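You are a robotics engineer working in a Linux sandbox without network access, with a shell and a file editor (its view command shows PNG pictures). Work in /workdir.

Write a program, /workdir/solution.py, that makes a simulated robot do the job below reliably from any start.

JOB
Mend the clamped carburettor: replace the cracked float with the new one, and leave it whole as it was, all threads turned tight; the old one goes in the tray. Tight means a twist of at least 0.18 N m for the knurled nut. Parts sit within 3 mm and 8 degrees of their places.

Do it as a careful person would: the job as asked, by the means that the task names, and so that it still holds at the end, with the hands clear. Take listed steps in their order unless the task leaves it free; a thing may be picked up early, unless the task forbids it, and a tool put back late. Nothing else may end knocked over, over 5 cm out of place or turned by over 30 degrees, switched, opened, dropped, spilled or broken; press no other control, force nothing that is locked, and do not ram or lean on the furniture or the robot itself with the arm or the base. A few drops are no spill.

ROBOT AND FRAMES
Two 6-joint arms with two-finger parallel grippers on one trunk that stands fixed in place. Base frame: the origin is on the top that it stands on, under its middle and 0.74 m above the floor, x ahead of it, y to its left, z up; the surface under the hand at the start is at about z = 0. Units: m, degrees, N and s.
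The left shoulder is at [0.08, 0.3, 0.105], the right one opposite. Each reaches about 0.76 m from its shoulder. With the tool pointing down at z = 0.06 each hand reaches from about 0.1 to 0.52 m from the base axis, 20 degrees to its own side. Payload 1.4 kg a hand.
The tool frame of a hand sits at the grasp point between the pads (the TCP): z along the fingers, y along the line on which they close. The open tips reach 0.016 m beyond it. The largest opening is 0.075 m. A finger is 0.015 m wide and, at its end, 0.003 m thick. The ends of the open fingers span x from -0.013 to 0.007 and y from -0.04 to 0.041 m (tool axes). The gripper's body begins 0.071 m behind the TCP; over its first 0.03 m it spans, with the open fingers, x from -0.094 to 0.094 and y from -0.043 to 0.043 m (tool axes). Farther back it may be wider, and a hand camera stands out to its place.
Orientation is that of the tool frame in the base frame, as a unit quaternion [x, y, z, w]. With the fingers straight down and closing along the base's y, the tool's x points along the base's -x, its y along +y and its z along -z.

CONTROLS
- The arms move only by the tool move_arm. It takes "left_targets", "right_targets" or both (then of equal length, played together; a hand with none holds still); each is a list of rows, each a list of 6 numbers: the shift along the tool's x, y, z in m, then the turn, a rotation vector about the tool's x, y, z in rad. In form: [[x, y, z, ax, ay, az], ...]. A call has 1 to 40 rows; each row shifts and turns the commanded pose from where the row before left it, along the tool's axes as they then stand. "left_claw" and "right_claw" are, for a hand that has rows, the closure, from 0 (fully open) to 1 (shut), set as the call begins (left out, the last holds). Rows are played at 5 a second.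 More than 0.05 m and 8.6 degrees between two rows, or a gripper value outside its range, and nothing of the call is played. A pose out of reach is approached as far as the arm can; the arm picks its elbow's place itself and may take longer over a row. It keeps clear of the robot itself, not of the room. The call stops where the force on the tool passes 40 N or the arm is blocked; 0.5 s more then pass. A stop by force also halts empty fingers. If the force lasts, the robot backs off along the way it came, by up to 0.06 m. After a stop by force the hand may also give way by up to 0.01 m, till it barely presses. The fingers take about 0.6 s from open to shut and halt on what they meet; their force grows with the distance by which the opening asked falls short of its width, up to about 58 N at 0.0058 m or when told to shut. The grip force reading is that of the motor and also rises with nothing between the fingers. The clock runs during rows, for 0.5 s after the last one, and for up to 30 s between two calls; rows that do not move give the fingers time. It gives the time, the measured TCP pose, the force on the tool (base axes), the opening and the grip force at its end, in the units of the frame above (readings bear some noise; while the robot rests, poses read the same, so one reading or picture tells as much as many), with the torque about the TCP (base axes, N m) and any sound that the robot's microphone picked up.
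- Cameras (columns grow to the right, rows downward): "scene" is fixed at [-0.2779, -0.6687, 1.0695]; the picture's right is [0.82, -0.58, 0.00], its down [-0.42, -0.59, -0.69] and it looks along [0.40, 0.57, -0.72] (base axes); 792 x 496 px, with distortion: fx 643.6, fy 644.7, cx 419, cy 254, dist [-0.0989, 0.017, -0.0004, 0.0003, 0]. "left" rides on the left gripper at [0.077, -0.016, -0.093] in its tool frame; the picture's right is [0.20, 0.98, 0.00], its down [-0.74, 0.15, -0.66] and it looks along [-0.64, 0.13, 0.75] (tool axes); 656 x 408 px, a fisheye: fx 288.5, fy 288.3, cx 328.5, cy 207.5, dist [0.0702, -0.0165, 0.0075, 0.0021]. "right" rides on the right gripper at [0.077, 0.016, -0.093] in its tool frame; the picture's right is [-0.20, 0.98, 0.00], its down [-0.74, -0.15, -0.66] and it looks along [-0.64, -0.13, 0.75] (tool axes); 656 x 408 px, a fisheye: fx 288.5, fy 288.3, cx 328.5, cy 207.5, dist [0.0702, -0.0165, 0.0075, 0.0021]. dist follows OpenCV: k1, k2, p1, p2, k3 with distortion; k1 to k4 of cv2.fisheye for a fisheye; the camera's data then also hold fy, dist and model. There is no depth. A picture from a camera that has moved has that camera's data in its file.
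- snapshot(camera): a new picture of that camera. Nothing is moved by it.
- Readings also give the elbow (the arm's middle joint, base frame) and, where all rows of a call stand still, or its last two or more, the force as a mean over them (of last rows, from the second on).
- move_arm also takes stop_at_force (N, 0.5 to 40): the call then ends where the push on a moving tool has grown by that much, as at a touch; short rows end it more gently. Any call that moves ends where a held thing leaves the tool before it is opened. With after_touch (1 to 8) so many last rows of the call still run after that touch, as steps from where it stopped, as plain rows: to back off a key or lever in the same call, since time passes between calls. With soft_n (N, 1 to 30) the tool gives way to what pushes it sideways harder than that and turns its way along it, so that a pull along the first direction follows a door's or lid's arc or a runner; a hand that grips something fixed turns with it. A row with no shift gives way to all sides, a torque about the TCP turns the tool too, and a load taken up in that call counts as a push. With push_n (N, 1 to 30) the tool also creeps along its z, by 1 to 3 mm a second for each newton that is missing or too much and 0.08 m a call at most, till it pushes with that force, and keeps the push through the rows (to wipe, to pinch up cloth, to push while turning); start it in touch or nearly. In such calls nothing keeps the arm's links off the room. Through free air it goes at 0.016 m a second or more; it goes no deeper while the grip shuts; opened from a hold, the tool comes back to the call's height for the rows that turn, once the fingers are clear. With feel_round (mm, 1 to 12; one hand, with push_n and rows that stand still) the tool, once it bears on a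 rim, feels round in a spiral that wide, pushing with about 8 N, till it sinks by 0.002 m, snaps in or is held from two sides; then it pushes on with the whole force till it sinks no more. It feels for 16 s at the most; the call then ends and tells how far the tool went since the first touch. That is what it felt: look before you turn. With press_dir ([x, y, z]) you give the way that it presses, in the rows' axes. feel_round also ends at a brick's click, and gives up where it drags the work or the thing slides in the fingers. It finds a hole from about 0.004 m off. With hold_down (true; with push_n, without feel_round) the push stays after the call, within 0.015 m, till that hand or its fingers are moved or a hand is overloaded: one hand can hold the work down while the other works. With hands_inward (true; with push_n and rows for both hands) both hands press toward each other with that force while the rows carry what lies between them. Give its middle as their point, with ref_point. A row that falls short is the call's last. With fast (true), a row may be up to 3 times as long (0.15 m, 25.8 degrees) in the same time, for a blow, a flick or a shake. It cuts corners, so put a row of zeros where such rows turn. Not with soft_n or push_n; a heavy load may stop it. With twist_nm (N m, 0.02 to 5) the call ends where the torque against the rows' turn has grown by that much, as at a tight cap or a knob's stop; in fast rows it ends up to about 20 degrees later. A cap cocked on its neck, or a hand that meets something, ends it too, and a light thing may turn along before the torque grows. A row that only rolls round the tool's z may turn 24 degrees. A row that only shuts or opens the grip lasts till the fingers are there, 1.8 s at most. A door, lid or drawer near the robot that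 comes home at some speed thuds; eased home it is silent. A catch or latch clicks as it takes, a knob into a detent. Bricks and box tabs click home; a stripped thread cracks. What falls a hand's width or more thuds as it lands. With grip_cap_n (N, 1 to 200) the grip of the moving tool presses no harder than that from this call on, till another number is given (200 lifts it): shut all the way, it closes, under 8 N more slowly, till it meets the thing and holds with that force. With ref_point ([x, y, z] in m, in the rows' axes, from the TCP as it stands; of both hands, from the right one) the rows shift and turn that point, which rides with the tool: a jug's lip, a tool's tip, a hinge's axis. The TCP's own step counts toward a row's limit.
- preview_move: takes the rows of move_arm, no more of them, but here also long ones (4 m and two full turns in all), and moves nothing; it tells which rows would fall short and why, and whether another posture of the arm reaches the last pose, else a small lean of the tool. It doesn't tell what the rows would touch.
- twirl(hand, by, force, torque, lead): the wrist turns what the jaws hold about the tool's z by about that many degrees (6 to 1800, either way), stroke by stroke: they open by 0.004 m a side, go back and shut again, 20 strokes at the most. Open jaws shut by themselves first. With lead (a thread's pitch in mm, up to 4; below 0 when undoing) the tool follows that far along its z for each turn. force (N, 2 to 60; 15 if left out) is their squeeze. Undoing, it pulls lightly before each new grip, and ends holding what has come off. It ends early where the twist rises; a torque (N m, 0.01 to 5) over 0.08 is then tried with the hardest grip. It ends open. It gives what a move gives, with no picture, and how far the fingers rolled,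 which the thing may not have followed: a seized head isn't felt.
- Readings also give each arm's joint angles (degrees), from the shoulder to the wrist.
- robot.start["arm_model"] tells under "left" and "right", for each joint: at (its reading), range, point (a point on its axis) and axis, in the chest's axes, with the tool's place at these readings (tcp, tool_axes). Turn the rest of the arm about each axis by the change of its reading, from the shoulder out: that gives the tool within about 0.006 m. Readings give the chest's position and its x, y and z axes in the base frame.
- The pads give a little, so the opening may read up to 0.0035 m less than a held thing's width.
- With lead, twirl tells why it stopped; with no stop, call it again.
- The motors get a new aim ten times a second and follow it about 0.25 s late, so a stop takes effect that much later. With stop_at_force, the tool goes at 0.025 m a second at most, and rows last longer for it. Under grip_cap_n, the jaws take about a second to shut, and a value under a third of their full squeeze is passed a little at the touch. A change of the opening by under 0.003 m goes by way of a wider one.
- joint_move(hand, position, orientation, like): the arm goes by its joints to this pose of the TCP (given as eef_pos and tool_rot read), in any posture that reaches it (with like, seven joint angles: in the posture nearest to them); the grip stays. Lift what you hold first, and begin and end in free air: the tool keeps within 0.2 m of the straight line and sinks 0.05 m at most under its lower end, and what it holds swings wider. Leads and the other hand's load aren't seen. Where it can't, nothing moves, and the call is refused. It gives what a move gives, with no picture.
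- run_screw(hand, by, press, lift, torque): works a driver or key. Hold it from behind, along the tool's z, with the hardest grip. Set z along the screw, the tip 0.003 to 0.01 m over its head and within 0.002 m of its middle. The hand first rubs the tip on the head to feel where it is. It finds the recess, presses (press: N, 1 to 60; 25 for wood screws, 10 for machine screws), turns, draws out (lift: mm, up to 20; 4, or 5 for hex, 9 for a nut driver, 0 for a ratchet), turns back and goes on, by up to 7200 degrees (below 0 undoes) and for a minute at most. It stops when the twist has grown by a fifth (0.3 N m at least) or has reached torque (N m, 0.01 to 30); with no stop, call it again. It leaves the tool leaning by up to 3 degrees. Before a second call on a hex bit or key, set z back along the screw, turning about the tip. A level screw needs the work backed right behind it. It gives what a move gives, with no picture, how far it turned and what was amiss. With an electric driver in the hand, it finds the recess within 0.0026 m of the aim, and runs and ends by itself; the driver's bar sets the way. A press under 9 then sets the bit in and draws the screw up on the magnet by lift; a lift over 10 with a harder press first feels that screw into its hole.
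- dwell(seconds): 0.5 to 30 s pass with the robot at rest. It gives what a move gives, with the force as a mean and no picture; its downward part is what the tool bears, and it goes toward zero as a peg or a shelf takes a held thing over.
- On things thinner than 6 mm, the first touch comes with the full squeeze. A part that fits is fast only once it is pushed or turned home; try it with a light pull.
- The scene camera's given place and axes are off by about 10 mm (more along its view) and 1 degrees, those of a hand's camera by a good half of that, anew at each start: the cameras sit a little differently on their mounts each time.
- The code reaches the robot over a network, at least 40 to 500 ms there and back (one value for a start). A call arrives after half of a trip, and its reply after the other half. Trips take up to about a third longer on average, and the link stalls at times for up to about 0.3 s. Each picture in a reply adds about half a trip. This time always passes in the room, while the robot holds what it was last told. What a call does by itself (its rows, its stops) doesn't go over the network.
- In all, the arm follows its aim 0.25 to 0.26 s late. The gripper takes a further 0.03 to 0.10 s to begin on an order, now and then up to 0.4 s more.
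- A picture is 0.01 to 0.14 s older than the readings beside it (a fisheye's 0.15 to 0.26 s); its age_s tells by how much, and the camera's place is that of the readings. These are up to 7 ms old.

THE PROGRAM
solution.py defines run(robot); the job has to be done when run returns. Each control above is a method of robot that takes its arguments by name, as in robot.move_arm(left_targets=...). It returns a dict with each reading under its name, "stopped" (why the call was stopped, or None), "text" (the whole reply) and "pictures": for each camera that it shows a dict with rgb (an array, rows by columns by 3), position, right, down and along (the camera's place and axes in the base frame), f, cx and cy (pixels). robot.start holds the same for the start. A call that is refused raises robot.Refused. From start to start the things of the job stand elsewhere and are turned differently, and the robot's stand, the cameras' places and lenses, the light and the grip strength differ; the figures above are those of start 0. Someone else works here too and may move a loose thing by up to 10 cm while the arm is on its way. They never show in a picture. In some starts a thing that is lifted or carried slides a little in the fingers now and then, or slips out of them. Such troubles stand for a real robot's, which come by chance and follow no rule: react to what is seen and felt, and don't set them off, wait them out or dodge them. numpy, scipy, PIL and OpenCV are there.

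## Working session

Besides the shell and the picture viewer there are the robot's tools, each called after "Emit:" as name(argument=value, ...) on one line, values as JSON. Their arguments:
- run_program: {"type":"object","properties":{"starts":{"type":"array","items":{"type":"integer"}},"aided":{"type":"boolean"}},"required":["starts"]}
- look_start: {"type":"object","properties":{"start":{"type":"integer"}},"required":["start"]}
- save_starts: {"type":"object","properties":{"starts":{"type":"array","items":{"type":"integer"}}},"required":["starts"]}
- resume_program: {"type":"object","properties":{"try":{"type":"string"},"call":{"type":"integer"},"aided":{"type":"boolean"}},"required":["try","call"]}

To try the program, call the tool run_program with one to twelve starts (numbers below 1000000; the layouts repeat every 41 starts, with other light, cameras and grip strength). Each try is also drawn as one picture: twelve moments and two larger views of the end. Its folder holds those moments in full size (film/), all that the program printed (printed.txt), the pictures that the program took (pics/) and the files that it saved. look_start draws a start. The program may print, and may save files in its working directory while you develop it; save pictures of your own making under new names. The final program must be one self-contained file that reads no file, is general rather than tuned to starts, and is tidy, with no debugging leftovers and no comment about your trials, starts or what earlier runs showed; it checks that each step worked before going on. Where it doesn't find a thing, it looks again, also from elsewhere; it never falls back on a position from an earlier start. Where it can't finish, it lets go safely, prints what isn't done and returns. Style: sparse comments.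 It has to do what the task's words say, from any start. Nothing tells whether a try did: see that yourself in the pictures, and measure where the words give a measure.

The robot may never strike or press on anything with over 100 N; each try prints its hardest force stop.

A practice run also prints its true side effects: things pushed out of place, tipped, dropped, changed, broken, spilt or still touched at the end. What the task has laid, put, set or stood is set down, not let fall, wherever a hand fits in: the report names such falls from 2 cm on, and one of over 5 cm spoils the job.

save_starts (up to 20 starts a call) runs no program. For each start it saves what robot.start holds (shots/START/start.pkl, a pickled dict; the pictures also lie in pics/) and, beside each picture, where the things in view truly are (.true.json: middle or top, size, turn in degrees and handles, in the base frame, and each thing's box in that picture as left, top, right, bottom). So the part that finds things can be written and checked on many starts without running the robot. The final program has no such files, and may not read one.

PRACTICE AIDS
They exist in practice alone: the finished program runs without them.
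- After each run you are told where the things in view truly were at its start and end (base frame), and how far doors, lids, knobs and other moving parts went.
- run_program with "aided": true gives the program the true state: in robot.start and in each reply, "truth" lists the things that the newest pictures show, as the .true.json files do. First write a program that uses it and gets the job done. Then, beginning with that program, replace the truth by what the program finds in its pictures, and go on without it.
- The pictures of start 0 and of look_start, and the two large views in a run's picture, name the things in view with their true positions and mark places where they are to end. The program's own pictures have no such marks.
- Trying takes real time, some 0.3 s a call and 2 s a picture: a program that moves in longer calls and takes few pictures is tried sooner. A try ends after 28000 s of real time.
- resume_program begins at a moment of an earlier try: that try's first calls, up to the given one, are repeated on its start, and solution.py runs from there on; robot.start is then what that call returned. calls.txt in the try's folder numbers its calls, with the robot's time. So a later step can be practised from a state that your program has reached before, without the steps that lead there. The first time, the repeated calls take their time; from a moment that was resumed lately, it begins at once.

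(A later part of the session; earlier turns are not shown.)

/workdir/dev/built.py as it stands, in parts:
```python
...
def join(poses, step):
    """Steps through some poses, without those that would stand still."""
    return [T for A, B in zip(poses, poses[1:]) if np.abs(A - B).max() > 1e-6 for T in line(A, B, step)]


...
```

Emit:
run_program(starts=[35,43,53,57,59,62,10,51,58], aided=true)

```text
start 35: the program ran to its end; ended at 466 s after 203 calls; force stops 0; side effects: none; picture: runs/026_start35/film.png
truly, at the start (base frame, m): clamped carburettor middle [0.091, 0.145, 0.053], turned -98.0 degrees; new float middle [0.196, 0.103, 0.011], turned 135.0 degrees; float cup middle [0.091, 0.145, 0.083], turned -98.0 degrees; knurled nut middle [0.091, 0.145, 0.107], turned -98.0 degrees; scrap top [0.247, -0.124, 0.004], turned -175.0 degrees; choke knob middle [0.448, -0.318, 0.054], slid to 0.0 (shut 0.0, open 0.013); pilot jet middle [0.495, -0.315, 0.083], turned -70.0 degrees; carburettor leaflet middle [0.411, 0.254, 0.133], turned -91.0 degrees; idle screw middle [0.483, -0.352, 0.079], turned to 180.0 degrees (shut 0.0, open 540.0); throttle lever middle [0.47, -0.343, 0.047], turned to -0.0 degrees (shut 0.0, open 75.0); oily cotton waste middle [0.367, -0.234, 0.016]; stripped carburettor middle [0.493, -0.308, 0.046], turned -70.0 degrees; bowl screw middle [0.51, -0.189, 0.003], turned 72.0 degrees; bowl screw middle [0.56, -0.237, 0.003], turned 9.0 degrees; twin float middle [0.554, -0.201, 0.009], turned -67.0 degrees; plunger nut middle [0.528, -0.164, 0.006], turned -125.0 degrees
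truly, at the end (base frame, m): clamped carburettor middle [0.091, 0.144, 0.053], turned -98.0 degrees; float cup middle [0.092, 0.144, 0.083], turned -145.0 degrees; knurled nut middle [0.091, 0.144, 0.107], turned 67.0 degrees; cracked float middle [0.248, -0.126, 0.015], turned -146.0 degrees; scrap top [0.247, -0.124, 0.004], turned -175.0 degrees; sweet wrapper middle [0.237, 0.468, 0.0], its own corners [[0.224, 0.486, 0.0], [0.232, 0.447, 0.0], [0.25, 0.451, 0.0], [0.242, 0.489, 0.0]], 100% lying open; big screwdriver middle [0.307, -0.461, 0.013], turned 33.0 degrees; carburettor leaflet middle [0.411, 0.254, 0.133], turned -91.0 degrees; oily cotton waste middle [0.367, -0.234, 0.016]; choke knob middle [0.448, -0.318, 0.054], slid to 0.0 (shut 0.0, open 0.013); throttle lever middle [0.47, -0.343, 0.047], turned to -0.0 degrees (shut 0.0, open 75.0); idle screw middle [0.483, -0.352, 0.079], turned to 180.0 degrees (shut 0.0, open 540.0); fallen leaf middle [0.02, 0.63, 0.002], turned 153.0 degrees; tray middle [0.247, -0.124, 0.012], turned -175.0 degrees; pilot jet middle [0.495, -0.315, 0.083], turned -70.0 degrees; stripped carburettor middle [0.493, -0.308, 0.046], turned -70.0 degrees
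truly, parts that move: choke knob slides from 0 (shut) to 13 (open) mm: 0 at the start, 0 to 0 on the way, 0 at the end; idle screw turns from 0 (shut) to 540 (open) degrees: 180 at the start, 180 to 180 on the way, 180 at the end; throttle lever turns from 0 (shut) to 75 (open) degrees: -0 at the start, -0 to -0 on the way, -0 at the end
[200] The nut took a twist of 0.35 N m.
[203] FINISHED
real 467.5267412662506 robot 466.3

start 43: the program ran to its end; ended at 467 s after 200 calls; force stops 0; side effects: none; picture: runs/026_start43/film.png
truly, at the start (base frame, m): clamped carburettor middle [0.151, 0.01, 0.053], turned -87.0 degrees; new float middle [0.38, -0.062, 0.011], turned 155.0 degrees; float cup middle [0.151, 0.01, 0.083], turned -87.0 degrees; knurled nut middle [0.151, 0.01, 0.107], turned -87.0 degrees; scrap top [0.23, -0.157, 0.004], turned -107.0 degrees; choke knob middle [0.448, -0.268, 0.054], slid to 0.0 (shut 0.0, open 0.013); idle screw middle [0.483, -0.302, 0.079], turned to 180.0 degrees (shut 0.0, open 540.0); throttle lever middle [0.47, -0.293, 0.047], turned to -0.0 degrees (shut 0.0, open 75.0); pilot jet middle [0.495, -0.265, 0.083], turned -70.0 degrees; carburettor leaflet middle [0.428, 0.267, 0.133], turned -91.0 degrees; stripped carburettor middle [0.493, -0.258, 0.046], turned -70.0 degrees; oily cotton waste middle [0.367, -0.184, 0.016]; jet needle middle [0.57, -0.339, 0.001], turned -44.0 degrees; bowl screw middle [0.51, -0.139, 0.003], turned 72.0 degrees; big screwdriver middle [0.307, -0.411, 0.013], turned 33.0 degrees; twin float middle [0.554, -0.151, 0.009], turned -67.0 degrees
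truly, at the end (base frame, m): clamped carburettor middle [0.151, 0.01, 0.053], turned -87.0 degrees; float cup middle [0.15, 0.01, 0.083], turned -85.0 degrees; knurled nut middle [0.151, 0.01, 0.107], turned 64.0 degrees; cracked float middle [0.232, -0.162, 0.015], turned -173.0 degrees; scrap top [0.23, -0.157, 0.004], turned -107.0 degrees; big screwdriver middle [0.307, -0.411, 0.013], turned 33.0 degrees; sweet wrapper middle [0.233, 0.509, 0.0], its own corners [[0.211, 0.506, 0.0], [0.249, 0.495, 0.0], [0.255, 0.512, 0.0], [0.216, 0.524, 0.0]], 100% lying open; tray middle [0.23, -0.157, 0.012], turned -107.0 degrees; carburettor leaflet middle [0.428, 0.267, 0.133], turned -91.0 degrees; choke knob middle [0.448, -0.268, 0.054], slid to 0.0 (shut 0.0, open 0.013); oily cotton waste middle [0.367, -0.184, 0.016]; idle screw middle [0.483, -0.302, 0.079], turned to 180.0 degrees (shut 0.0, open 540.0); throttle lever middle [0.47, -0.293, 0.047], turned to -0.0 degrees (shut 0.0, open 75.0); pilot jet middle [0.495, -0.265, 0.083], turned -70.0 degrees; fallen leaf middle [0.484, -0.502, 0.001], turned -120.0 degrees; fallen leaf middle [0.02, 0.68, 0.002], turned 153.0 degrees
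truly, parts that move: choke knob slides from 0 (shut) to 13 (open) mm: 0 at the start, 0 to 0 on the way, 0 at the end; idle screw turns from 0 (shut) to 540 (open) degrees: 180 at the start, 180 to 180 on the way, 180 at the end; throttle lever turns from 0 (shut) to 75 (open) degrees: -0 at the start, -0 to -0 on the way, -0 at the end
[197] The nut took a twist of 0.38 N m.
[200] FINISHED
real 422.01964020729065 robot 467.3

start 53: the program ran to its end; ended at 419 s after 188 calls; force stops 0; side effects: none; picture: runs/026_start53/film.png
truly, at the start (base frame, m): clamped carburettor middle [0.165, 0.037, 0.053], turned -73.0 degrees; new float middle [0.211, 0.186, 0.011], turned 2.0 degrees; float cup middle [0.165, 0.037, 0.083], turned -73.0 degrees; knurled nut middle [0.165, 0.037, 0.107], turned -73.0 degrees; scrap top [0.184, -0.108, 0.004], turned -87.0 degrees; idle screw middle [0.483, -0.252, 0.079], turned to 180.0 degrees (shut 0.0, open 540.0); choke knob middle [0.448, -0.218, 0.054], slid to 0.0 (shut 0.0, open 0.013); throttle lever middle [0.47, -0.243, 0.047], turned to -0.0 degrees (shut 0.0, open 75.0); carburettor leaflet middle [0.426, 0.331, 0.133], turned -88.0 degrees; stripped carburettor middle [0.493, -0.208, 0.046], turned -70.0 degrees; oily cotton waste middle [0.367, -0.134, 0.016]; float pin middle [0.553, -0.324, 0.001], turned -37.0 degrees; jet needle middle [0.57, -0.289, 0.001], turned -44.0 degrees; big screwdriver middle [0.307, -0.361, 0.013], turned 33.0 degrees; fallen leaf middle [0.484, -0.452, 0.001], turned -120.0 degrees; float bowl middle [0.572, -0.396, 0.02], turned -48.0 degrees
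truly, at the end (base frame, m): clamped carburettor middle [0.165, 0.037, 0.053], turned -73.0 degrees; float cup middle [0.165, 0.038, 0.083], turned 130.0 degrees; knurled nut middle [0.165, 0.037, 0.107], turned 96.0 degrees; cracked float middle [0.186, -0.109, 0.015], turned -86.0 degrees; big screwdriver middle [0.307, -0.361, 0.013], turned 33.0 degrees; sweet wrapper middle [0.233, 0.559, 0.0], its own corners [[0.211, 0.556, 0.0], [0.249, 0.545, 0.0], [0.255, 0.562, 0.0], [0.216, 0.574, 0.0]], 100% lying open; carburettor leaflet middle [0.426, 0.331, 0.133], turned -88.0 degrees; tray middle [0.184, -0.108, 0.012], turned -87.0 degrees; choke knob middle [0.448, -0.218, 0.054], slid to 0.0 (shut 0.0, open 0.013); idle screw middle [0.483, -0.252, 0.079], turned to 180.0 degrees (shut 0.0, open 540.0); throttle lever middle [0.47, -0.243, 0.047], turned to -0.0 degrees (shut 0.0, open 75.0); oily cotton waste middle [0.367, -0.134, 0.016]; pilot jet middle [0.495, -0.215, 0.083], turned -70.0 degrees; stripped carburettor middle [0.493, -0.208, 0.046], turned -70.0 degrees; fallen leaf middle [0.02, 0.73, 0.002], turned 153.0 degrees; float pin middle [0.553, -0.324, 0.001], turned -37.0 degrees
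truly, parts that move: idle screw turns from 0 (shut) to 540 (open) degrees: 180 at the start, 180 to 180 on the way, 180 at the end; choke knob slides from 0 (shut) to 13 (open) mm: 0 at the start, 0 to 0 on the way, 0 at the end; throttle lever turns from 0 (shut) to 75 (open) degrees: -0 at the start, -0 to -0 on the way, -0 at the end
[185] The nut took a twist of 0.35 N m.
[188] FINISHED
real 423.6769621372223 robot 418.6

start 57: the program ran to its end; ended at 449 s after 189 calls; force stops 0; side effects: none; picture: runs/026_start57/film.png
truly, at the start (base frame, m): clamped carburettor middle [0.183, 0.002, 0.053], turned -93.0 degrees; new float middle [0.152, 0.141, 0.011], turned 72.0 degrees; float cup middle [0.183, 0.002, 0.083], turned -93.0 degrees; knurled nut middle [0.183, 0.002, 0.107], turned -93.0 degrees; scrap top [0.166, -0.155, 0.004], turned -99.0 degrees; idle screw middle [0.433, -0.302, 0.079], turned to 180.0 degrees (shut 0.0, open 540.0); pilot jet middle [0.445, -0.265, 0.083], turned -70.0 degrees; choke knob middle [0.398, -0.268, 0.054], slid to 0.0 (shut 0.0, open 0.013); throttle lever middle [0.42, -0.293, 0.047], turned to -0.0 degrees (shut 0.0, open 75.0); stripped carburettor middle [0.443, -0.258, 0.046], turned -70.0 degrees; sweet wrapper middle [0.183, 0.509, 0.0], its own corners [[0.161, 0.506, 0.0], [0.199, 0.495, 0.0], [0.205, 0.512, 0.0], [0.166, 0.524, 0.0]], 100% lying open; pebble middle [0.162, 0.497, 0.002], turned -40.0 degrees; oily cotton waste middle [0.317, -0.184, 0.016]; jet needle middle [0.52, -0.339, 0.001], turned -44.0 degrees; float pin middle [0.503, -0.374, 0.001], turned -37.0 degrees; bowl screw middle [0.46, -0.139, 0.003], turned 72.0 degrees
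truly, at the end (base frame, m): clamped carburettor middle [0.183, 0.002, 0.053], turned -93.0 degrees; float cup middle [0.183, 0.002, 0.083], turned -96.0 degrees; knurled nut middle [0.183, 0.002, 0.107], turned -134.0 degrees; cracked float middle [0.178, -0.163, 0.015], turned -42.0 degrees; scrap top [0.166, -0.155, 0.004], turned -99.0 degrees; big screwdriver middle [0.257, -0.411, 0.013], turned 33.0 degrees; sweet wrapper middle [0.183, 0.509, 0.0], its own corners [[0.161, 0.506, 0.0], [0.199, 0.495, 0.0], [0.205, 0.512, 0.0], [0.166, 0.524, 0.0]], 100% lying open; carburettor leaflet middle [0.378, 0.295, 0.133], turned -91.0 degrees; choke knob middle [0.398, -0.268, 0.054], slid to 0.0 (shut 0.0, open 0.013); idle screw middle [0.433, -0.302, 0.079], turned to 180.0 degrees (shut 0.0, open 540.0); throttle lever middle [0.42, -0.293, 0.047], turned to -0.0 degrees (shut 0.0, open 75.0); tray middle [0.166, -0.155, 0.012], turned -99.0 degrees; oily cotton waste middle [0.317, -0.184, 0.016]; pilot jet middle [0.445, -0.265, 0.083], turned -70.0 degrees; fallen leaf middle [0.434, -0.502, 0.001], turned -120.0 degrees; stripped carburettor middle [0.443, -0.258, 0.046], turned -70.0 degrees
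truly, parts that move: idle screw turns from 0 (shut) to 540 (open) degrees: 180 at the start, 180 to 180 on the way, 180 at the end; choke knob slides from 0 (shut) to 13 (open) mm: 0 at the start, 0 to 0 on the way, 0 at the end; throttle lever turns from 0 (shut) to 75 (open) degrees: -0 at the start, -0 to -0 on the way, -0 at the end
[186] The nut took a twist of 0.35 N m.
[189] FINISHED
real 436.79817819595337 robot 448.9

start 59: the program ran to its end; ended at 479 s after 194 calls; force stops 0; side effects: none; picture: runs/026_start59/film.png
truly, at the start (base frame, m): clamped carburettor middle [0.2, 0.003, 0.053], turned -119.0 degrees; new float middle [0.193, 0.191, 0.011], turned 85.0 degrees; float cup middle [0.2, 0.003, 0.083], turned -119.0 degrees; knurled nut middle [0.2, 0.003, 0.107], turned -119.0 degrees; scrap top [0.213, -0.255, 0.004], turned -89.0 degrees; choke knob middle [0.448, -0.318, 0.054], slid to 0.0 (shut 0.0, open 0.013); pilot jet middle [0.495, -0.315, 0.083], turned -70.0 degrees; idle screw middle [0.483, -0.352, 0.079], turned to 180.0 degrees (shut 0.0, open 540.0); throttle lever middle [0.47, -0.343, 0.047], turned to -0.0 degrees (shut 0.0, open 75.0); stripped carburettor middle [0.493, -0.308, 0.046], turned -70.0 degrees; oily cotton waste middle [0.367, -0.234, 0.016]; carburettor leaflet middle [0.419, 0.222, 0.133], turned -86.0 degrees; bowl screw middle [0.51, -0.189, 0.003], turned 72.0 degrees; bowl screw middle [0.56, -0.237, 0.003], turned 9.0 degrees; twin float middle [0.554, -0.201, 0.009], turned -67.0 degrees; plunger nut middle [0.528, -0.164, 0.006], turned -125.0 degrees
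truly, at the end (base frame, m): clamped carburettor middle [0.2, 0.003, 0.053], turned -119.0 degrees; float cup middle [0.2, 0.003, 0.083], turned -121.0 degrees; knurled nut middle [0.2, 0.003, 0.107], turned 58.0 degrees; cracked float middle [0.213, -0.256, 0.015], turned 131.0 degrees; scrap top [0.213, -0.255, 0.004], turned -89.0 degrees; sweet wrapper middle [0.233, 0.459, 0.0], its own corners [[0.211, 0.456, 0.0], [0.249, 0.445, 0.0], [0.255, 0.462, 0.0], [0.216, 0.474, 0.0]], 100% lying open; big screwdriver middle [0.307, -0.461, 0.013], turned 33.0 degrees; tray middle [0.213, -0.255, 0.012], turned -89.0 degrees; oily cotton waste middle [0.367, -0.234, 0.016]; choke knob middle [0.448, -0.318, 0.054], slid to 0.0 (shut 0.0, open 0.013); throttle lever middle [0.47, -0.343, 0.047], turned to -0.0 degrees (shut 0.0, open 75.0); idle screw middle [0.483, -0.352, 0.079], turned to 180.0 degrees (shut 0.0, open 540.0); carburettor leaflet middle [0.419, 0.222, 0.133], turned -86.0 degrees; fallen leaf middle [0.02, 0.63, 0.002], turned 153.0 degrees; pilot jet middle [0.495, -0.315, 0.083], turned -70.0 degrees; stripped carburettor middle [0.493, -0.308, 0.046], turned -70.0 degrees
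truly, parts that move: choke knob slides from 0 (shut) to 13 (open) mm: 0 at the start, 0 to 0 on the way, 0 at the end; idle screw turns from 0 (shut) to 540 (open) degrees: 180 at the start, 180 to 180 on the way, 180 at the end; throttle lever turns from 0 (shut) to 75 (open) degrees: -0 at the start, -0 to -0 on the way, -0 at the end
[191] The nut took a twist of 0.36 N m.
[194] FINISHED
real 455.39576411247253 robot 478.9

start 62: the program ran to its end; ended at 488 s after 197 calls; force stops 0; side effects: none; picture: runs/026_start62/film.png
truly, at the start (base frame, m): clamped carburettor middle [0.237, 0.001, 0.053], turned -34.0 degrees; new float middle [0.248, 0.183, 0.011], turned 167.0 degrees; float cup middle [0.237, 0.001, 0.083], turned -34.0 degrees; knurled nut middle [0.237, 0.001, 0.107], turned -34.0 degrees; scrap top [0.229, -0.24, 0.004], turned -90.0 degrees; choke knob middle [0.448, -0.318, 0.054], slid to 0.0 (shut 0.0, open 0.013); pilot jet middle [0.495, -0.315, 0.083], turned -70.0 degrees; idle screw middle [0.483, -0.352, 0.079], turned to 180.0 degrees (shut 0.0, open 540.0); throttle lever middle [0.47, -0.343, 0.047], turned to -0.0 degrees (shut 0.0, open 75.0); oily cotton waste middle [0.367, -0.234, 0.016]; stripped carburettor middle [0.493, -0.308, 0.046], turned -70.0 degrees; carburettor leaflet middle [0.432, 0.236, 0.133], turned -90.0 degrees; bowl screw middle [0.51, -0.189, 0.003], turned 72.0 degrees; bowl screw middle [0.56, -0.237, 0.003], turned 9.0 degrees; tray middle [0.229, -0.24, 0.012], turned -90.0 degrees; twin float middle [0.554, -0.201, 0.009], turned -67.0 degrees
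truly, at the end (base frame, m): clamped carburettor middle [0.237, 0.001, 0.053], turned -34.0 degrees; float cup middle [0.236, 0.002, 0.083], turned -106.0 degrees; knurled nut middle [0.237, 0.001, 0.107], turned 132.0 degrees; cracked float middle [0.233, -0.242, 0.015], turned -75.0 degrees; scrap top [0.229, -0.24, 0.004], turned -90.0 degrees; pebble middle [0.212, 0.447, 0.002], turned -40.0 degrees; sweet wrapper middle [0.233, 0.459, 0.0], its own corners [[0.211, 0.456, 0.0], [0.249, 0.445, 0.0], [0.255, 0.462, 0.0], [0.216, 0.474, 0.0]], 100% lying open; big screwdriver middle [0.307, -0.461, 0.013], turned 33.0 degrees; tray middle [0.229, -0.24, 0.012], turned -90.0 degrees; oily cotton waste middle [0.367, -0.234, 0.016]; choke knob middle [0.448, -0.318, 0.054], slid to 0.0 (shut 0.0, open 0.013); fallen leaf middle [0.02, 0.63, 0.002], turned 153.0 degrees; throttle lever middle [0.47, -0.343, 0.047], turned to -0.0 degrees (shut 0.0, open 75.0); idle screw middle [0.483, -0.352, 0.079], turned to 180.0 degrees (shut 0.0, open 540.0); carburettor leaflet middle [0.432, 0.236, 0.133], turned -90.0 degrees; pilot jet middle [0.495, -0.315, 0.083], turned -70.0 degrees
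truly, parts that move: choke knob slides from 0 (shut) to 13 (open) mm: 0 at the start, 0 to 0 on the way, 0 at the end; idle screw turns from 0 (shut) to 540 (open) degrees: 180 at the start, 180 to 180 on the way, 180 at the end; throttle lever turns from 0 (shut) to 75 (open) degrees: -0 at the start, -0 to -0 on the way, -0 at the end
[194] The nut took a twist of 0.35 N m.
[197] FINISHED
real 455.3841190338135 robot 487.7

start 10: the program ran to its end; ended at 456 s after 202 calls; force stops 0; side effects: none; picture: runs/026_start10/film.png
truly, at the start (base frame, m): clamped carburettor middle [0.232, 0.008, 0.053], turned -48.0 degrees; new float middle [0.246, 0.175, 0.011], turned -38.0 degrees; float cup middle [0.232, 0.008, 0.083], turned -48.0 degrees; knurled nut middle [0.232, 0.008, 0.107], turned -48.0 degrees; choke knob middle [0.448, -0.318, 0.054], slid to 0.0 (shut 0.0, open 0.013); pilot jet middle [0.495, -0.315, 0.083], turned -70.0 degrees; idle screw middle [0.483, -0.352, 0.079], turned to 180.0 degrees (shut 0.0, open 540.0); throttle lever middle [0.47, -0.343, 0.047], turned to -0.0 degrees (shut 0.0, open 75.0); stripped carburettor middle [0.493, -0.308, 0.046], turned -70.0 degrees; oily cotton waste middle [0.367, -0.234, 0.016]; carburettor leaflet middle [0.426, 0.242, 0.133], turned -91.0 degrees; bowl screw middle [0.51, -0.189, 0.003], turned 72.0 degrees; bowl screw middle [0.56, -0.237, 0.003], turned 9.0 degrees; twin float middle [0.554, -0.201, 0.009], turned -67.0 degrees; pebble middle [0.212, 0.447, 0.002], turned -40.0 degrees; plunger nut middle [0.528, -0.164, 0.006], turned -125.0 degrees
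truly, at the end (base frame, m): clamped carburettor middle [0.232, 0.008, 0.053], turned -47.0 degrees; float cup middle [0.232, 0.009, 0.083], turned -41.0 degrees; knurled nut middle [0.232, 0.008, 0.107], turned 51.0 degrees; cracked float middle [0.186, -0.18, 0.015], turned -35.0 degrees; scrap top [0.185, -0.18, 0.004], turned -115.0 degrees; pebble middle [0.212, 0.447, 0.002], turned -40.0 degrees; sweet wrapper middle [0.233, 0.459, 0.0], its own corners [[0.211, 0.456, 0.0], [0.249, 0.445, 0.0], [0.255, 0.462, 0.0], [0.216, 0.474, 0.0]], 100% lying open; big screwdriver middle [0.307, -0.461, 0.013], turned 33.0 degrees; tray middle [0.185, -0.18, 0.012], turned -115.0 degrees; carburettor leaflet middle [0.426, 0.242, 0.133], turned -91.0 degrees; oily cotton waste middle [0.367, -0.234, 0.016]; choke knob middle [0.448, -0.318, 0.054], slid to 0.0 (shut 0.0, open 0.013); fallen leaf middle [0.02, 0.63, 0.002], turned 153.0 degrees; throttle lever middle [0.47, -0.343, 0.047], turned to -0.0 degrees (shut 0.0, open 75.0); idle screw middle [0.483, -0.352, 0.079], turned to 180.0 degrees (shut 0.0, open 540.0); pilot jet middle [0.495, -0.315, 0.083], turned -70.0 degrees
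truly, parts that move: choke knob slides from 0 (shut) to 13 (open) mm: 0 at the start, 0 to 0 on the way, 0 at the end; idle screw turns from 0 (shut) to 540 (open) degrees: 180 at the start, 180 to 180 on the way, 180 at the end; throttle lever turns from 0 (shut) to 75 (open) degrees: -0 at the start, -0 to -0 on the way, -0 at the end
[107] Trying again: the cup has been moved.
[199] The nut took a twist of 0.35 N m.
[202] FINISHED
real 437.25815629959106 robot 455.8

start 51: the program ran to its end; ended at 446 s after 195 calls; force stops 0; side effects: none; picture: runs/026_start51/film.png
truly, at the start (base frame, m): clamped carburettor middle [0.232, 0.008, 0.053], turned -48.0 degrees; new float middle [0.246, 0.175, 0.011], turned -38.0 degrees; float cup middle [0.232, 0.008, 0.083], turned -48.0 degrees; knurled nut middle [0.232, 0.008, 0.107], turned -48.0 degrees; scrap top [0.185, -0.18, 0.004], turned -115.0 degrees; choke knob middle [0.448, -0.318, 0.054], slid to 0.0 (shut 0.0, open 0.013); pilot jet middle [0.495, -0.315, 0.083], turned -70.0 degrees; idle screw middle [0.483, -0.352, 0.079], turned to 180.0 degrees (shut 0.0, open 540.0); throttle lever middle [0.47, -0.343, 0.047], turned to -0.0 degrees (shut 0.0, open 75.0); oily cotton waste middle [0.367, -0.234, 0.016]; stripped carburettor middle [0.493, -0.308, 0.046], turned -70.0 degrees; carburettor leaflet middle [0.426, 0.242, 0.133], turned -91.0 degrees; bowl screw middle [0.51, -0.189, 0.003], turned 72.0 degrees; bowl screw middle [0.56, -0.237, 0.003], turned 9.0 degrees; twin float middle [0.554, -0.201, 0.009], turned -67.0 degrees; pebble middle [0.212, 0.447, 0.002], turned -40.0 degrees
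truly, at the end (base frame, m): clamped carburettor middle [0.232, 0.008, 0.053], turned -48.0 degrees; float cup middle [0.233, 0.009, 0.083], turned -97.0 degrees; knurled nut middle [0.232, 0.008, 0.107], turned 97.0 degrees; cracked float middle [0.186, -0.181, 0.015], turned -7.0 degrees; scrap top [0.185, -0.18, 0.004], turned -115.0 degrees; pebble middle [0.212, 0.447, 0.002], turned -40.0 degrees; sweet wrapper middle [0.233, 0.459, 0.0], its own corners [[0.211, 0.456, 0.0], [0.249, 0.445, 0.0], [0.255, 0.462, 0.0], [0.216, 0.474, 0.0]], 100% lying open; big screwdriver middle [0.307, -0.461, 0.013], turned 33.0 degrees; tray middle [0.185, -0.18, 0.012], turned -115.0 degrees; carburettor leaflet middle [0.426, 0.242, 0.133], turned -91.0 degrees; oily cotton waste middle [0.367, -0.234, 0.016]; choke knob middle [0.448, -0.318, 0.054], slid to 0.0 (shut 0.0, open 0.013); throttle lever middle [0.47, -0.343, 0.047], turned to -0.0 degrees (shut 0.0, open 75.0); idle screw middle [0.483, -0.352, 0.079], turned to 180.0 degrees (shut 0.0, open 540.0); pilot jet middle [0.495, -0.315, 0.083], turned -70.0 degrees; stripped carburettor middle [0.493, -0.308, 0.046], turned -70.0 degrees
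truly, parts that move: choke knob slides from 0 (shut) to 13 (open) mm: 0 at the start, 0 to 0 on the way, 0 at the end; idle screw turns from 0 (shut) to 540 (open) degrees: 180 at the start, 180 to 180 on the way, 180 at the end; throttle lever turns from 0 (shut) to 75 (open) degrees: -0 at the start, -0 to -0 on the way, -0 at the end
[192] The nut took a twist of 0.37 N m.
[195] FINISHED
real 439.6287088394165 robot 446.4

start 58: the program ran to its end; ended at 528 s after 205 calls; force stops 0; side effects: none; picture: runs/026_start58/film.png
truly, at the start (base frame, m): clamped carburettor middle [0.24, -0.012, 0.053], turned -82.0 degrees; new float middle [0.221, 0.247, 0.011], turned 18.0 degrees; float cup middle [0.24, -0.012, 0.083], turned -82.0 degrees; knurled nut middle [0.24, -0.012, 0.107], turned -82.0 degrees; choke knob middle [0.448, -0.318, 0.054], slid to 0.0 (shut 0.0, open 0.013); pilot jet middle [0.495, -0.315, 0.083], turned -70.0 degrees; idle screw middle [0.483, -0.352, 0.079], turned to 180.0 degrees (shut 0.0, open 540.0); throttle lever middle [0.47, -0.343, 0.047], turned to -0.0 degrees (shut 0.0, open 75.0); oily cotton waste middle [0.367, -0.234, 0.016]; stripped carburettor middle [0.493, -0.308, 0.046], turned -70.0 degrees; carburettor leaflet middle [0.433, 0.23, 0.133], turned -86.0 degrees; bowl screw middle [0.51, -0.189, 0.003], turned 72.0 degrees; bowl screw middle [0.56, -0.237, 0.003], turned 9.0 degrees; twin float middle [0.554, -0.201, 0.009], turned -67.0 degrees; pebble middle [0.212, 0.447, 0.002], turned -40.0 degrees; plunger nut middle [0.528, -0.164, 0.006], turned -125.0 degrees
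truly, at the end (base frame, m): clamped carburettor middle [0.24, -0.012, 0.053], turned -82.0 degrees; new float middle [0.24, -0.013, 0.077], turned -82.0 degrees; knurled nut middle [0.24, -0.012, 0.107], turned -53.0 degrees; cracked float middle [0.186, -0.236, 0.015], turned -105.0 degrees; scrap top [0.183, -0.233, 0.004], turned -82.0 degrees; pebble middle [0.212, 0.447, 0.002], turned -40.0 degrees; sweet wrapper middle [0.233, 0.459, 0.0], its own corners [[0.211, 0.456, 0.0], [0.249, 0.445, 0.0], [0.255, 0.462, 0.0], [0.216, 0.474, 0.0]], 100% lying open; big screwdriver middle [0.307, -0.461, 0.013], turned 33.0 degrees; tray middle [0.183, -0.233, 0.012], turned -82.0 degrees; carburettor leaflet middle [0.433, 0.23, 0.133], turned -86.0 degrees; oily cotton waste middle [0.367, -0.234, 0.016]; choke knob middle [0.448, -0.318, 0.054], slid to 0.0 (shut 0.0, open 0.013); fallen leaf middle [0.02, 0.63, 0.002], turned 153.0 degrees; throttle lever middle [0.47, -0.343, 0.047], turned to -0.0 degrees (shut 0.0, open 75.0); idle screw middle [0.483, -0.352, 0.079], turned to 180.0 degrees (shut 0.0, open 540.0); pilot jet middle [0.495, -0.315, 0.083], turned -70.0 degrees
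truly, parts that move: choke knob slides from 0 (shut) to 13 (open) mm: 0 at the start, 0 to 0 on the way, 0 at the end; idle screw turns from 0 (shut) to 540 (open) degrees: 180 at the start, 180 to 180 on the way, 180 at the end; throttle lever turns from 0 (shut) to 75 (open) degrees: -0 at the start, -0 to -0 on the way, -0 at the end
[202] The nut took a twist of 0.37 N m.
[205] FINISHED
real 503.3875906467438 robot 527.7
```

View /workdir/runs/026_start58/film.png

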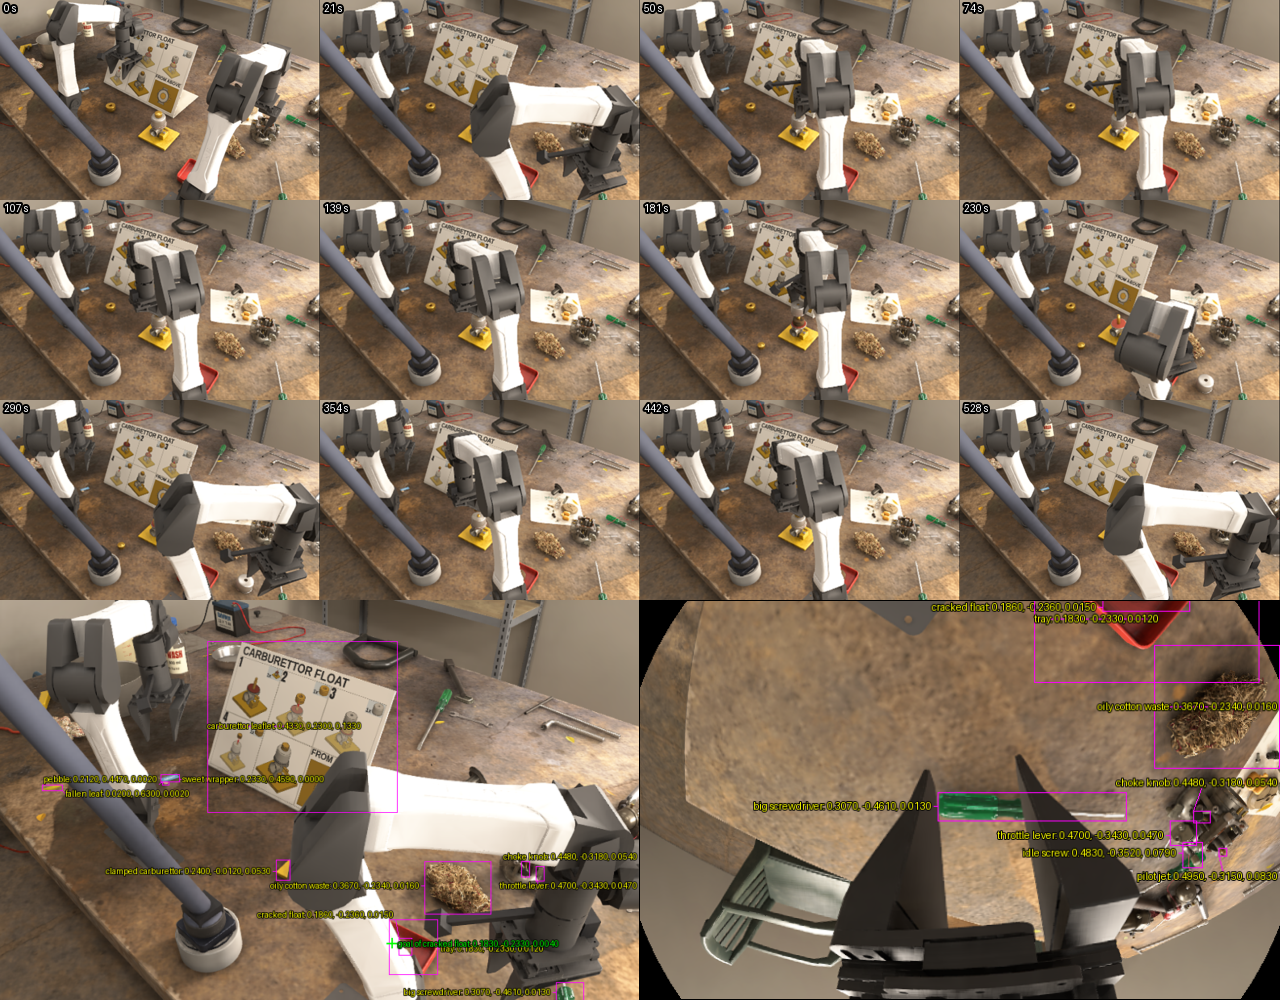

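```bash
cd /workdir; grep -E 'truth' runs/026_start58/dbg.txt | tail -3; OMP_NUM_THREADS=1 python dev/t27.py 026; python dev/t12.py 026 2>&1 | tail -12; grep -h 'grip ' runs/026_*/dbg.txt | awk '{print}' | wc -l; cat dev/t12.py dev/t27.py
```

```text
[148 376]   truth new[240, -13, 66] float[240, -12, 66] knurl[240, -12, 105] crack[186, -236, 4] tray[183, -233, 0]
[186 491]   truth new[240, -13, 66] float[239, -12, 66] knurl[240, -12, 99] crack[186, -236, 4] tray[183, -233, 0]
[204 520]   truth new[240, -13, 66] float[239, -12, 66] knurl[240, -12, 99] crack[186, -236, 4] tray[183, -233, 0]
026
  3 (np.float64(0.426), np.float64(0.242), -91) edge [0.33 0.24 0.  ] est False prev seen None
  3 (np.float64(0.411), np.float64(0.254), -91) edge [0.31 0.26 0.  ] est False prev seen 201
  3 (np.float64(0.428), np.float64(0.267), -91) edge [0.33 0.27 0.  ] est False prev seen 202
  3 (np.float64(0.426), np.float64(0.242), -91) edge [0.33 0.24 0.  ] est False prev seen 199
  3 (np.float64(0.426), np.float64(0.331), -88) edge [0.33 0.33 0.  ] est False prev seen 194
  3 (np.float64(0.378), np.float64(0.295), -91) edge [0.28 0.3  0.  ] est False prev seen 187
  3 (np.float64(0.433), np.float64(0.23), -86) edge [0.34 0.22 0.  ] est False prev seen 125
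  3 (np.float64(0.419), np.float64(0.222), -86) edge [0.32 0.22 0.  ] est False prev seen 204
  3 (np.float64(0.432), np.float64(0.236), -90) edge [0.34 0.24 0.  ] est False prev seen 193
100
from core import *
import sys
for run in sys.argv[1:]:
    print(run); last=None
    for e in load(run):
        t={x['name']:x for x in e['truth'] or []}.get('carburettor leaflet')
        if t:
            v=(*np.round(t['centre'][:2],3),round(t['yaw']))
            if v!=last: print(' ',e['n'],v,'edge',apply(upright(t['centre'],0,t['yaw']*DEG),[0,-.0965,0]),'est',e.get('leaflet') is not None and (e['leaflet'][:2,3],heading(e['leaflet'])/DEG),'prev seen',lastn if last else None)
            last=v; lastn=e['n']
from core import *
import core,re,sys,glob
NAME={'nut':'knurled nut','cup':'float cup'}
st=pickle.load(open(glob.glob('/workdir/shots/*/start.pkl')[0],'rb')); C={s:Chain(st,s) for s in('left','right')}
for f in sorted(sum([glob.glob(f'/workdir/runs/{r}*/dbg.txt') for r in sys.argv[1:]],[])):
    lines=open(f).read().split('\n'); run=f.split('/')[-2]; L=None
    for i,l in enumerate(lines):
        m=re.match(r'\[(\d+) (\d+)\] REPLY move_arm stopped in row (\d+) \((\w+) hand\): the held thing left',l)
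        if not m: continue
        n,t,row,side=int(m[1]),int(m[2]),int(m[3]),m[4]
        p=re.search(r'again: the ([a-z ]*) slipped',' '.join(lines[i:i+3]))
        if not p: continue
        p=p[1]; L=L or pickle.load(open(f.replace('dbg.txt','log.pkl'),'rb'))
        def tr(e): return [x for x in e['truth'] or [] if x['name']==NAME.get(p,p)]
        b=[tr(e)[0] for e in L if e['n']>n and tr(e)]
        nxt=[e for e in L if e['n']>n and e['kind']=='hand']
        cl=[x for x in open(f.replace('dbg.txt','calls.txt')).read().split('\n')]
        print(run,n,p,'->',b and (np.round(np.array(b[0]['centre'])*1000),b[0]['tilt']))
```

```bash
cd /workdir; for d in runs/026_*; do echo $d; grep -h ' grip ' $d/dbg.txt | sed 's/\] grip / /' | cut -c1-150 | awk '{print}' | python -c "
import sys,re
o=[]
for l in sys.stdin:
    a=re.findall(r'\[([^\[\]]*)\]',l)
    name=re.match(r'\[\d+ \d+ ([a-z ]+)',l)[1].strip()
    o.append('%s:%s'%(name[:3],a[-2].split()[2]))
print('  ',' '.join(o))
"; done; grep -h REPLY runs/026_*/dbg.txt | sed 's/^\[[^]]*\]//' | cut -c1-110 | sed 's/[0-9.]\+/N/g' | sort | uniq -c | sort -rn | head; grep -B12 -A8 'cup has been moved' runs/026_start10/dbg.txt | cut -c1-190
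```

```text
runs/026_start10
   nut:13.52 nut:13.19 cup:21.44 cup:19.11 cra:24.87 cra:24.54 cra:24.45 new:20.44 cup:21.32 cup:21.37 nut:19.6
runs/026_start35
   nut:16.26 nut:15.91 cup:24.1 cup:32.15 cra:23.29 cra:24.36 cra:24.03 new:21.09 cup:25.94 cup:26.21 nut:19.68
runs/026_start43
   nut:14.78 nut:14.59 cup:20.42 cup:18.24 cra:21.49 cra:21.47 cra:26.15 new:21.62 cup:21.57 cup:21.47 nut:20.84
runs/026_start51
   nut:12.01 nut:12.07 cup:20.15 cup:18.14 cra:24.36 cra:24.48 cra:24.32 new:19.98 cup:22.1 cup:21.99 nut:19.8
runs/026_start53
   nut:14.3 nut:12.69 cup:24.05 cup:25.63 cra:23.51 cra:23.41 cra:23.55 new:19.2 cup:25.2 cup:25.25 nut:22.08
runs/026_start57
   nut:16.82 nut:15.77 cup:23.98 cup:24.31 cra:19.95 cra:19.35 cra:19.64 new:21.71 cup:23.9 cup:24.21 nut:23.42
runs/026_start58
   nut:14.28 nut:13.69 cup:20.98 cup:21.03 cup:20.95 cra:22.15 cra:22.23 cra:22.08 new:18.81 cup:20.87 cup:20.8 nut:20.9
runs/026_start59
   nut:16.68 nut:16.26 cup:26.27 cup:25.91 cra:25.18 cra:24.99 cra:25. new:18.75 cup:24.16 cup:23.88 nut:22.4
runs/026_start62
   nut:15.08 nut:14.1 cup:21.28 cup:21.7 cra:22.67 cra:22.79 cra:22.55 new:20.52 cup:23.62 cup:23.49 nut:20.34
      8  REPLY move_arm stopped in row N (left hand): the torque grew by the amount asked; the commanded pose is now t
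      1  REPLY move_arm stopped in row N (right hand): the torque grew by the amount asked; the commanded pose is now 
[103 239] carb fit 1 0.99 [0.95 1.   1.  ] 281
[103 239] sight left off by [-1.4   1.86  1.13]
[103 239] offsets [-0.2   1.62 -1.8   3.64  2.33 -0.65]
[103 239] gauge new float 0.8 105 [-0.42 -0.12  0.75] 0.713
[103 239] == checkpoint 5
[103 239] ===== fit the cup real 217
[105 242]   truth new[233, 8, 66] float[246, 275, 0] knurl[124, 121, 0] crack[186, -180, 4] tray[185, -180, 0]
[105 242] spot cup 1.0 0.08 [0.99 0.89 0.54] 256 [239.13 280.23  19.39] [0.01 0.   1.  ] 0.788
[105 242] spotted cup 0.868 [239.13 280.23  19.39]
[105 242] plan cup -6.291 0.0 [0.01 0.   1.  ]
[107 245]   truth new[233, 8, 66] float[255, 374, 0] knurl[124, 121, 0] crack[186, -180, 4] tray[185, -180, 0]
[107 245] spotted cup 0.54 False
[107 245] >>> Trying again: the cup has been moved.
[109 248]   truth new[233, 8, 66] float[255, 374, 0] knurl[124, 121, 0] crack[186, -180, 4] tray[185, -180, 0]
[109 248] spot cup 1.0 0.08 [0.95 1.   0.57] 237 [246.69 380.6   20.27] [ 0.01 -0.02  1.  ] 0.793
[109 248] spotted cup 0.873 [246.69 380.6   20.27]
[109 248] plan cup -6.669 0.0 [ 0.01 -0.02  1.  ]
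[111 252]   truth new[233, 8, 66] float[255, 374, 0] knurl[124, 121, 0] crack[186, -180, 4] tray[185, -180, 0]
[111 252] spot cup 1.0 0.08 [0.92 0.97 0.5 ] 335 [246.44 381.86  18.18] [ 0.01 -0.01  1.  ] 0.779
[111 252] spotted cup 0.859 [246.44 381.86  18.18]
[112 255] near cup miss [ 0.72 -0.79  0.49]
```

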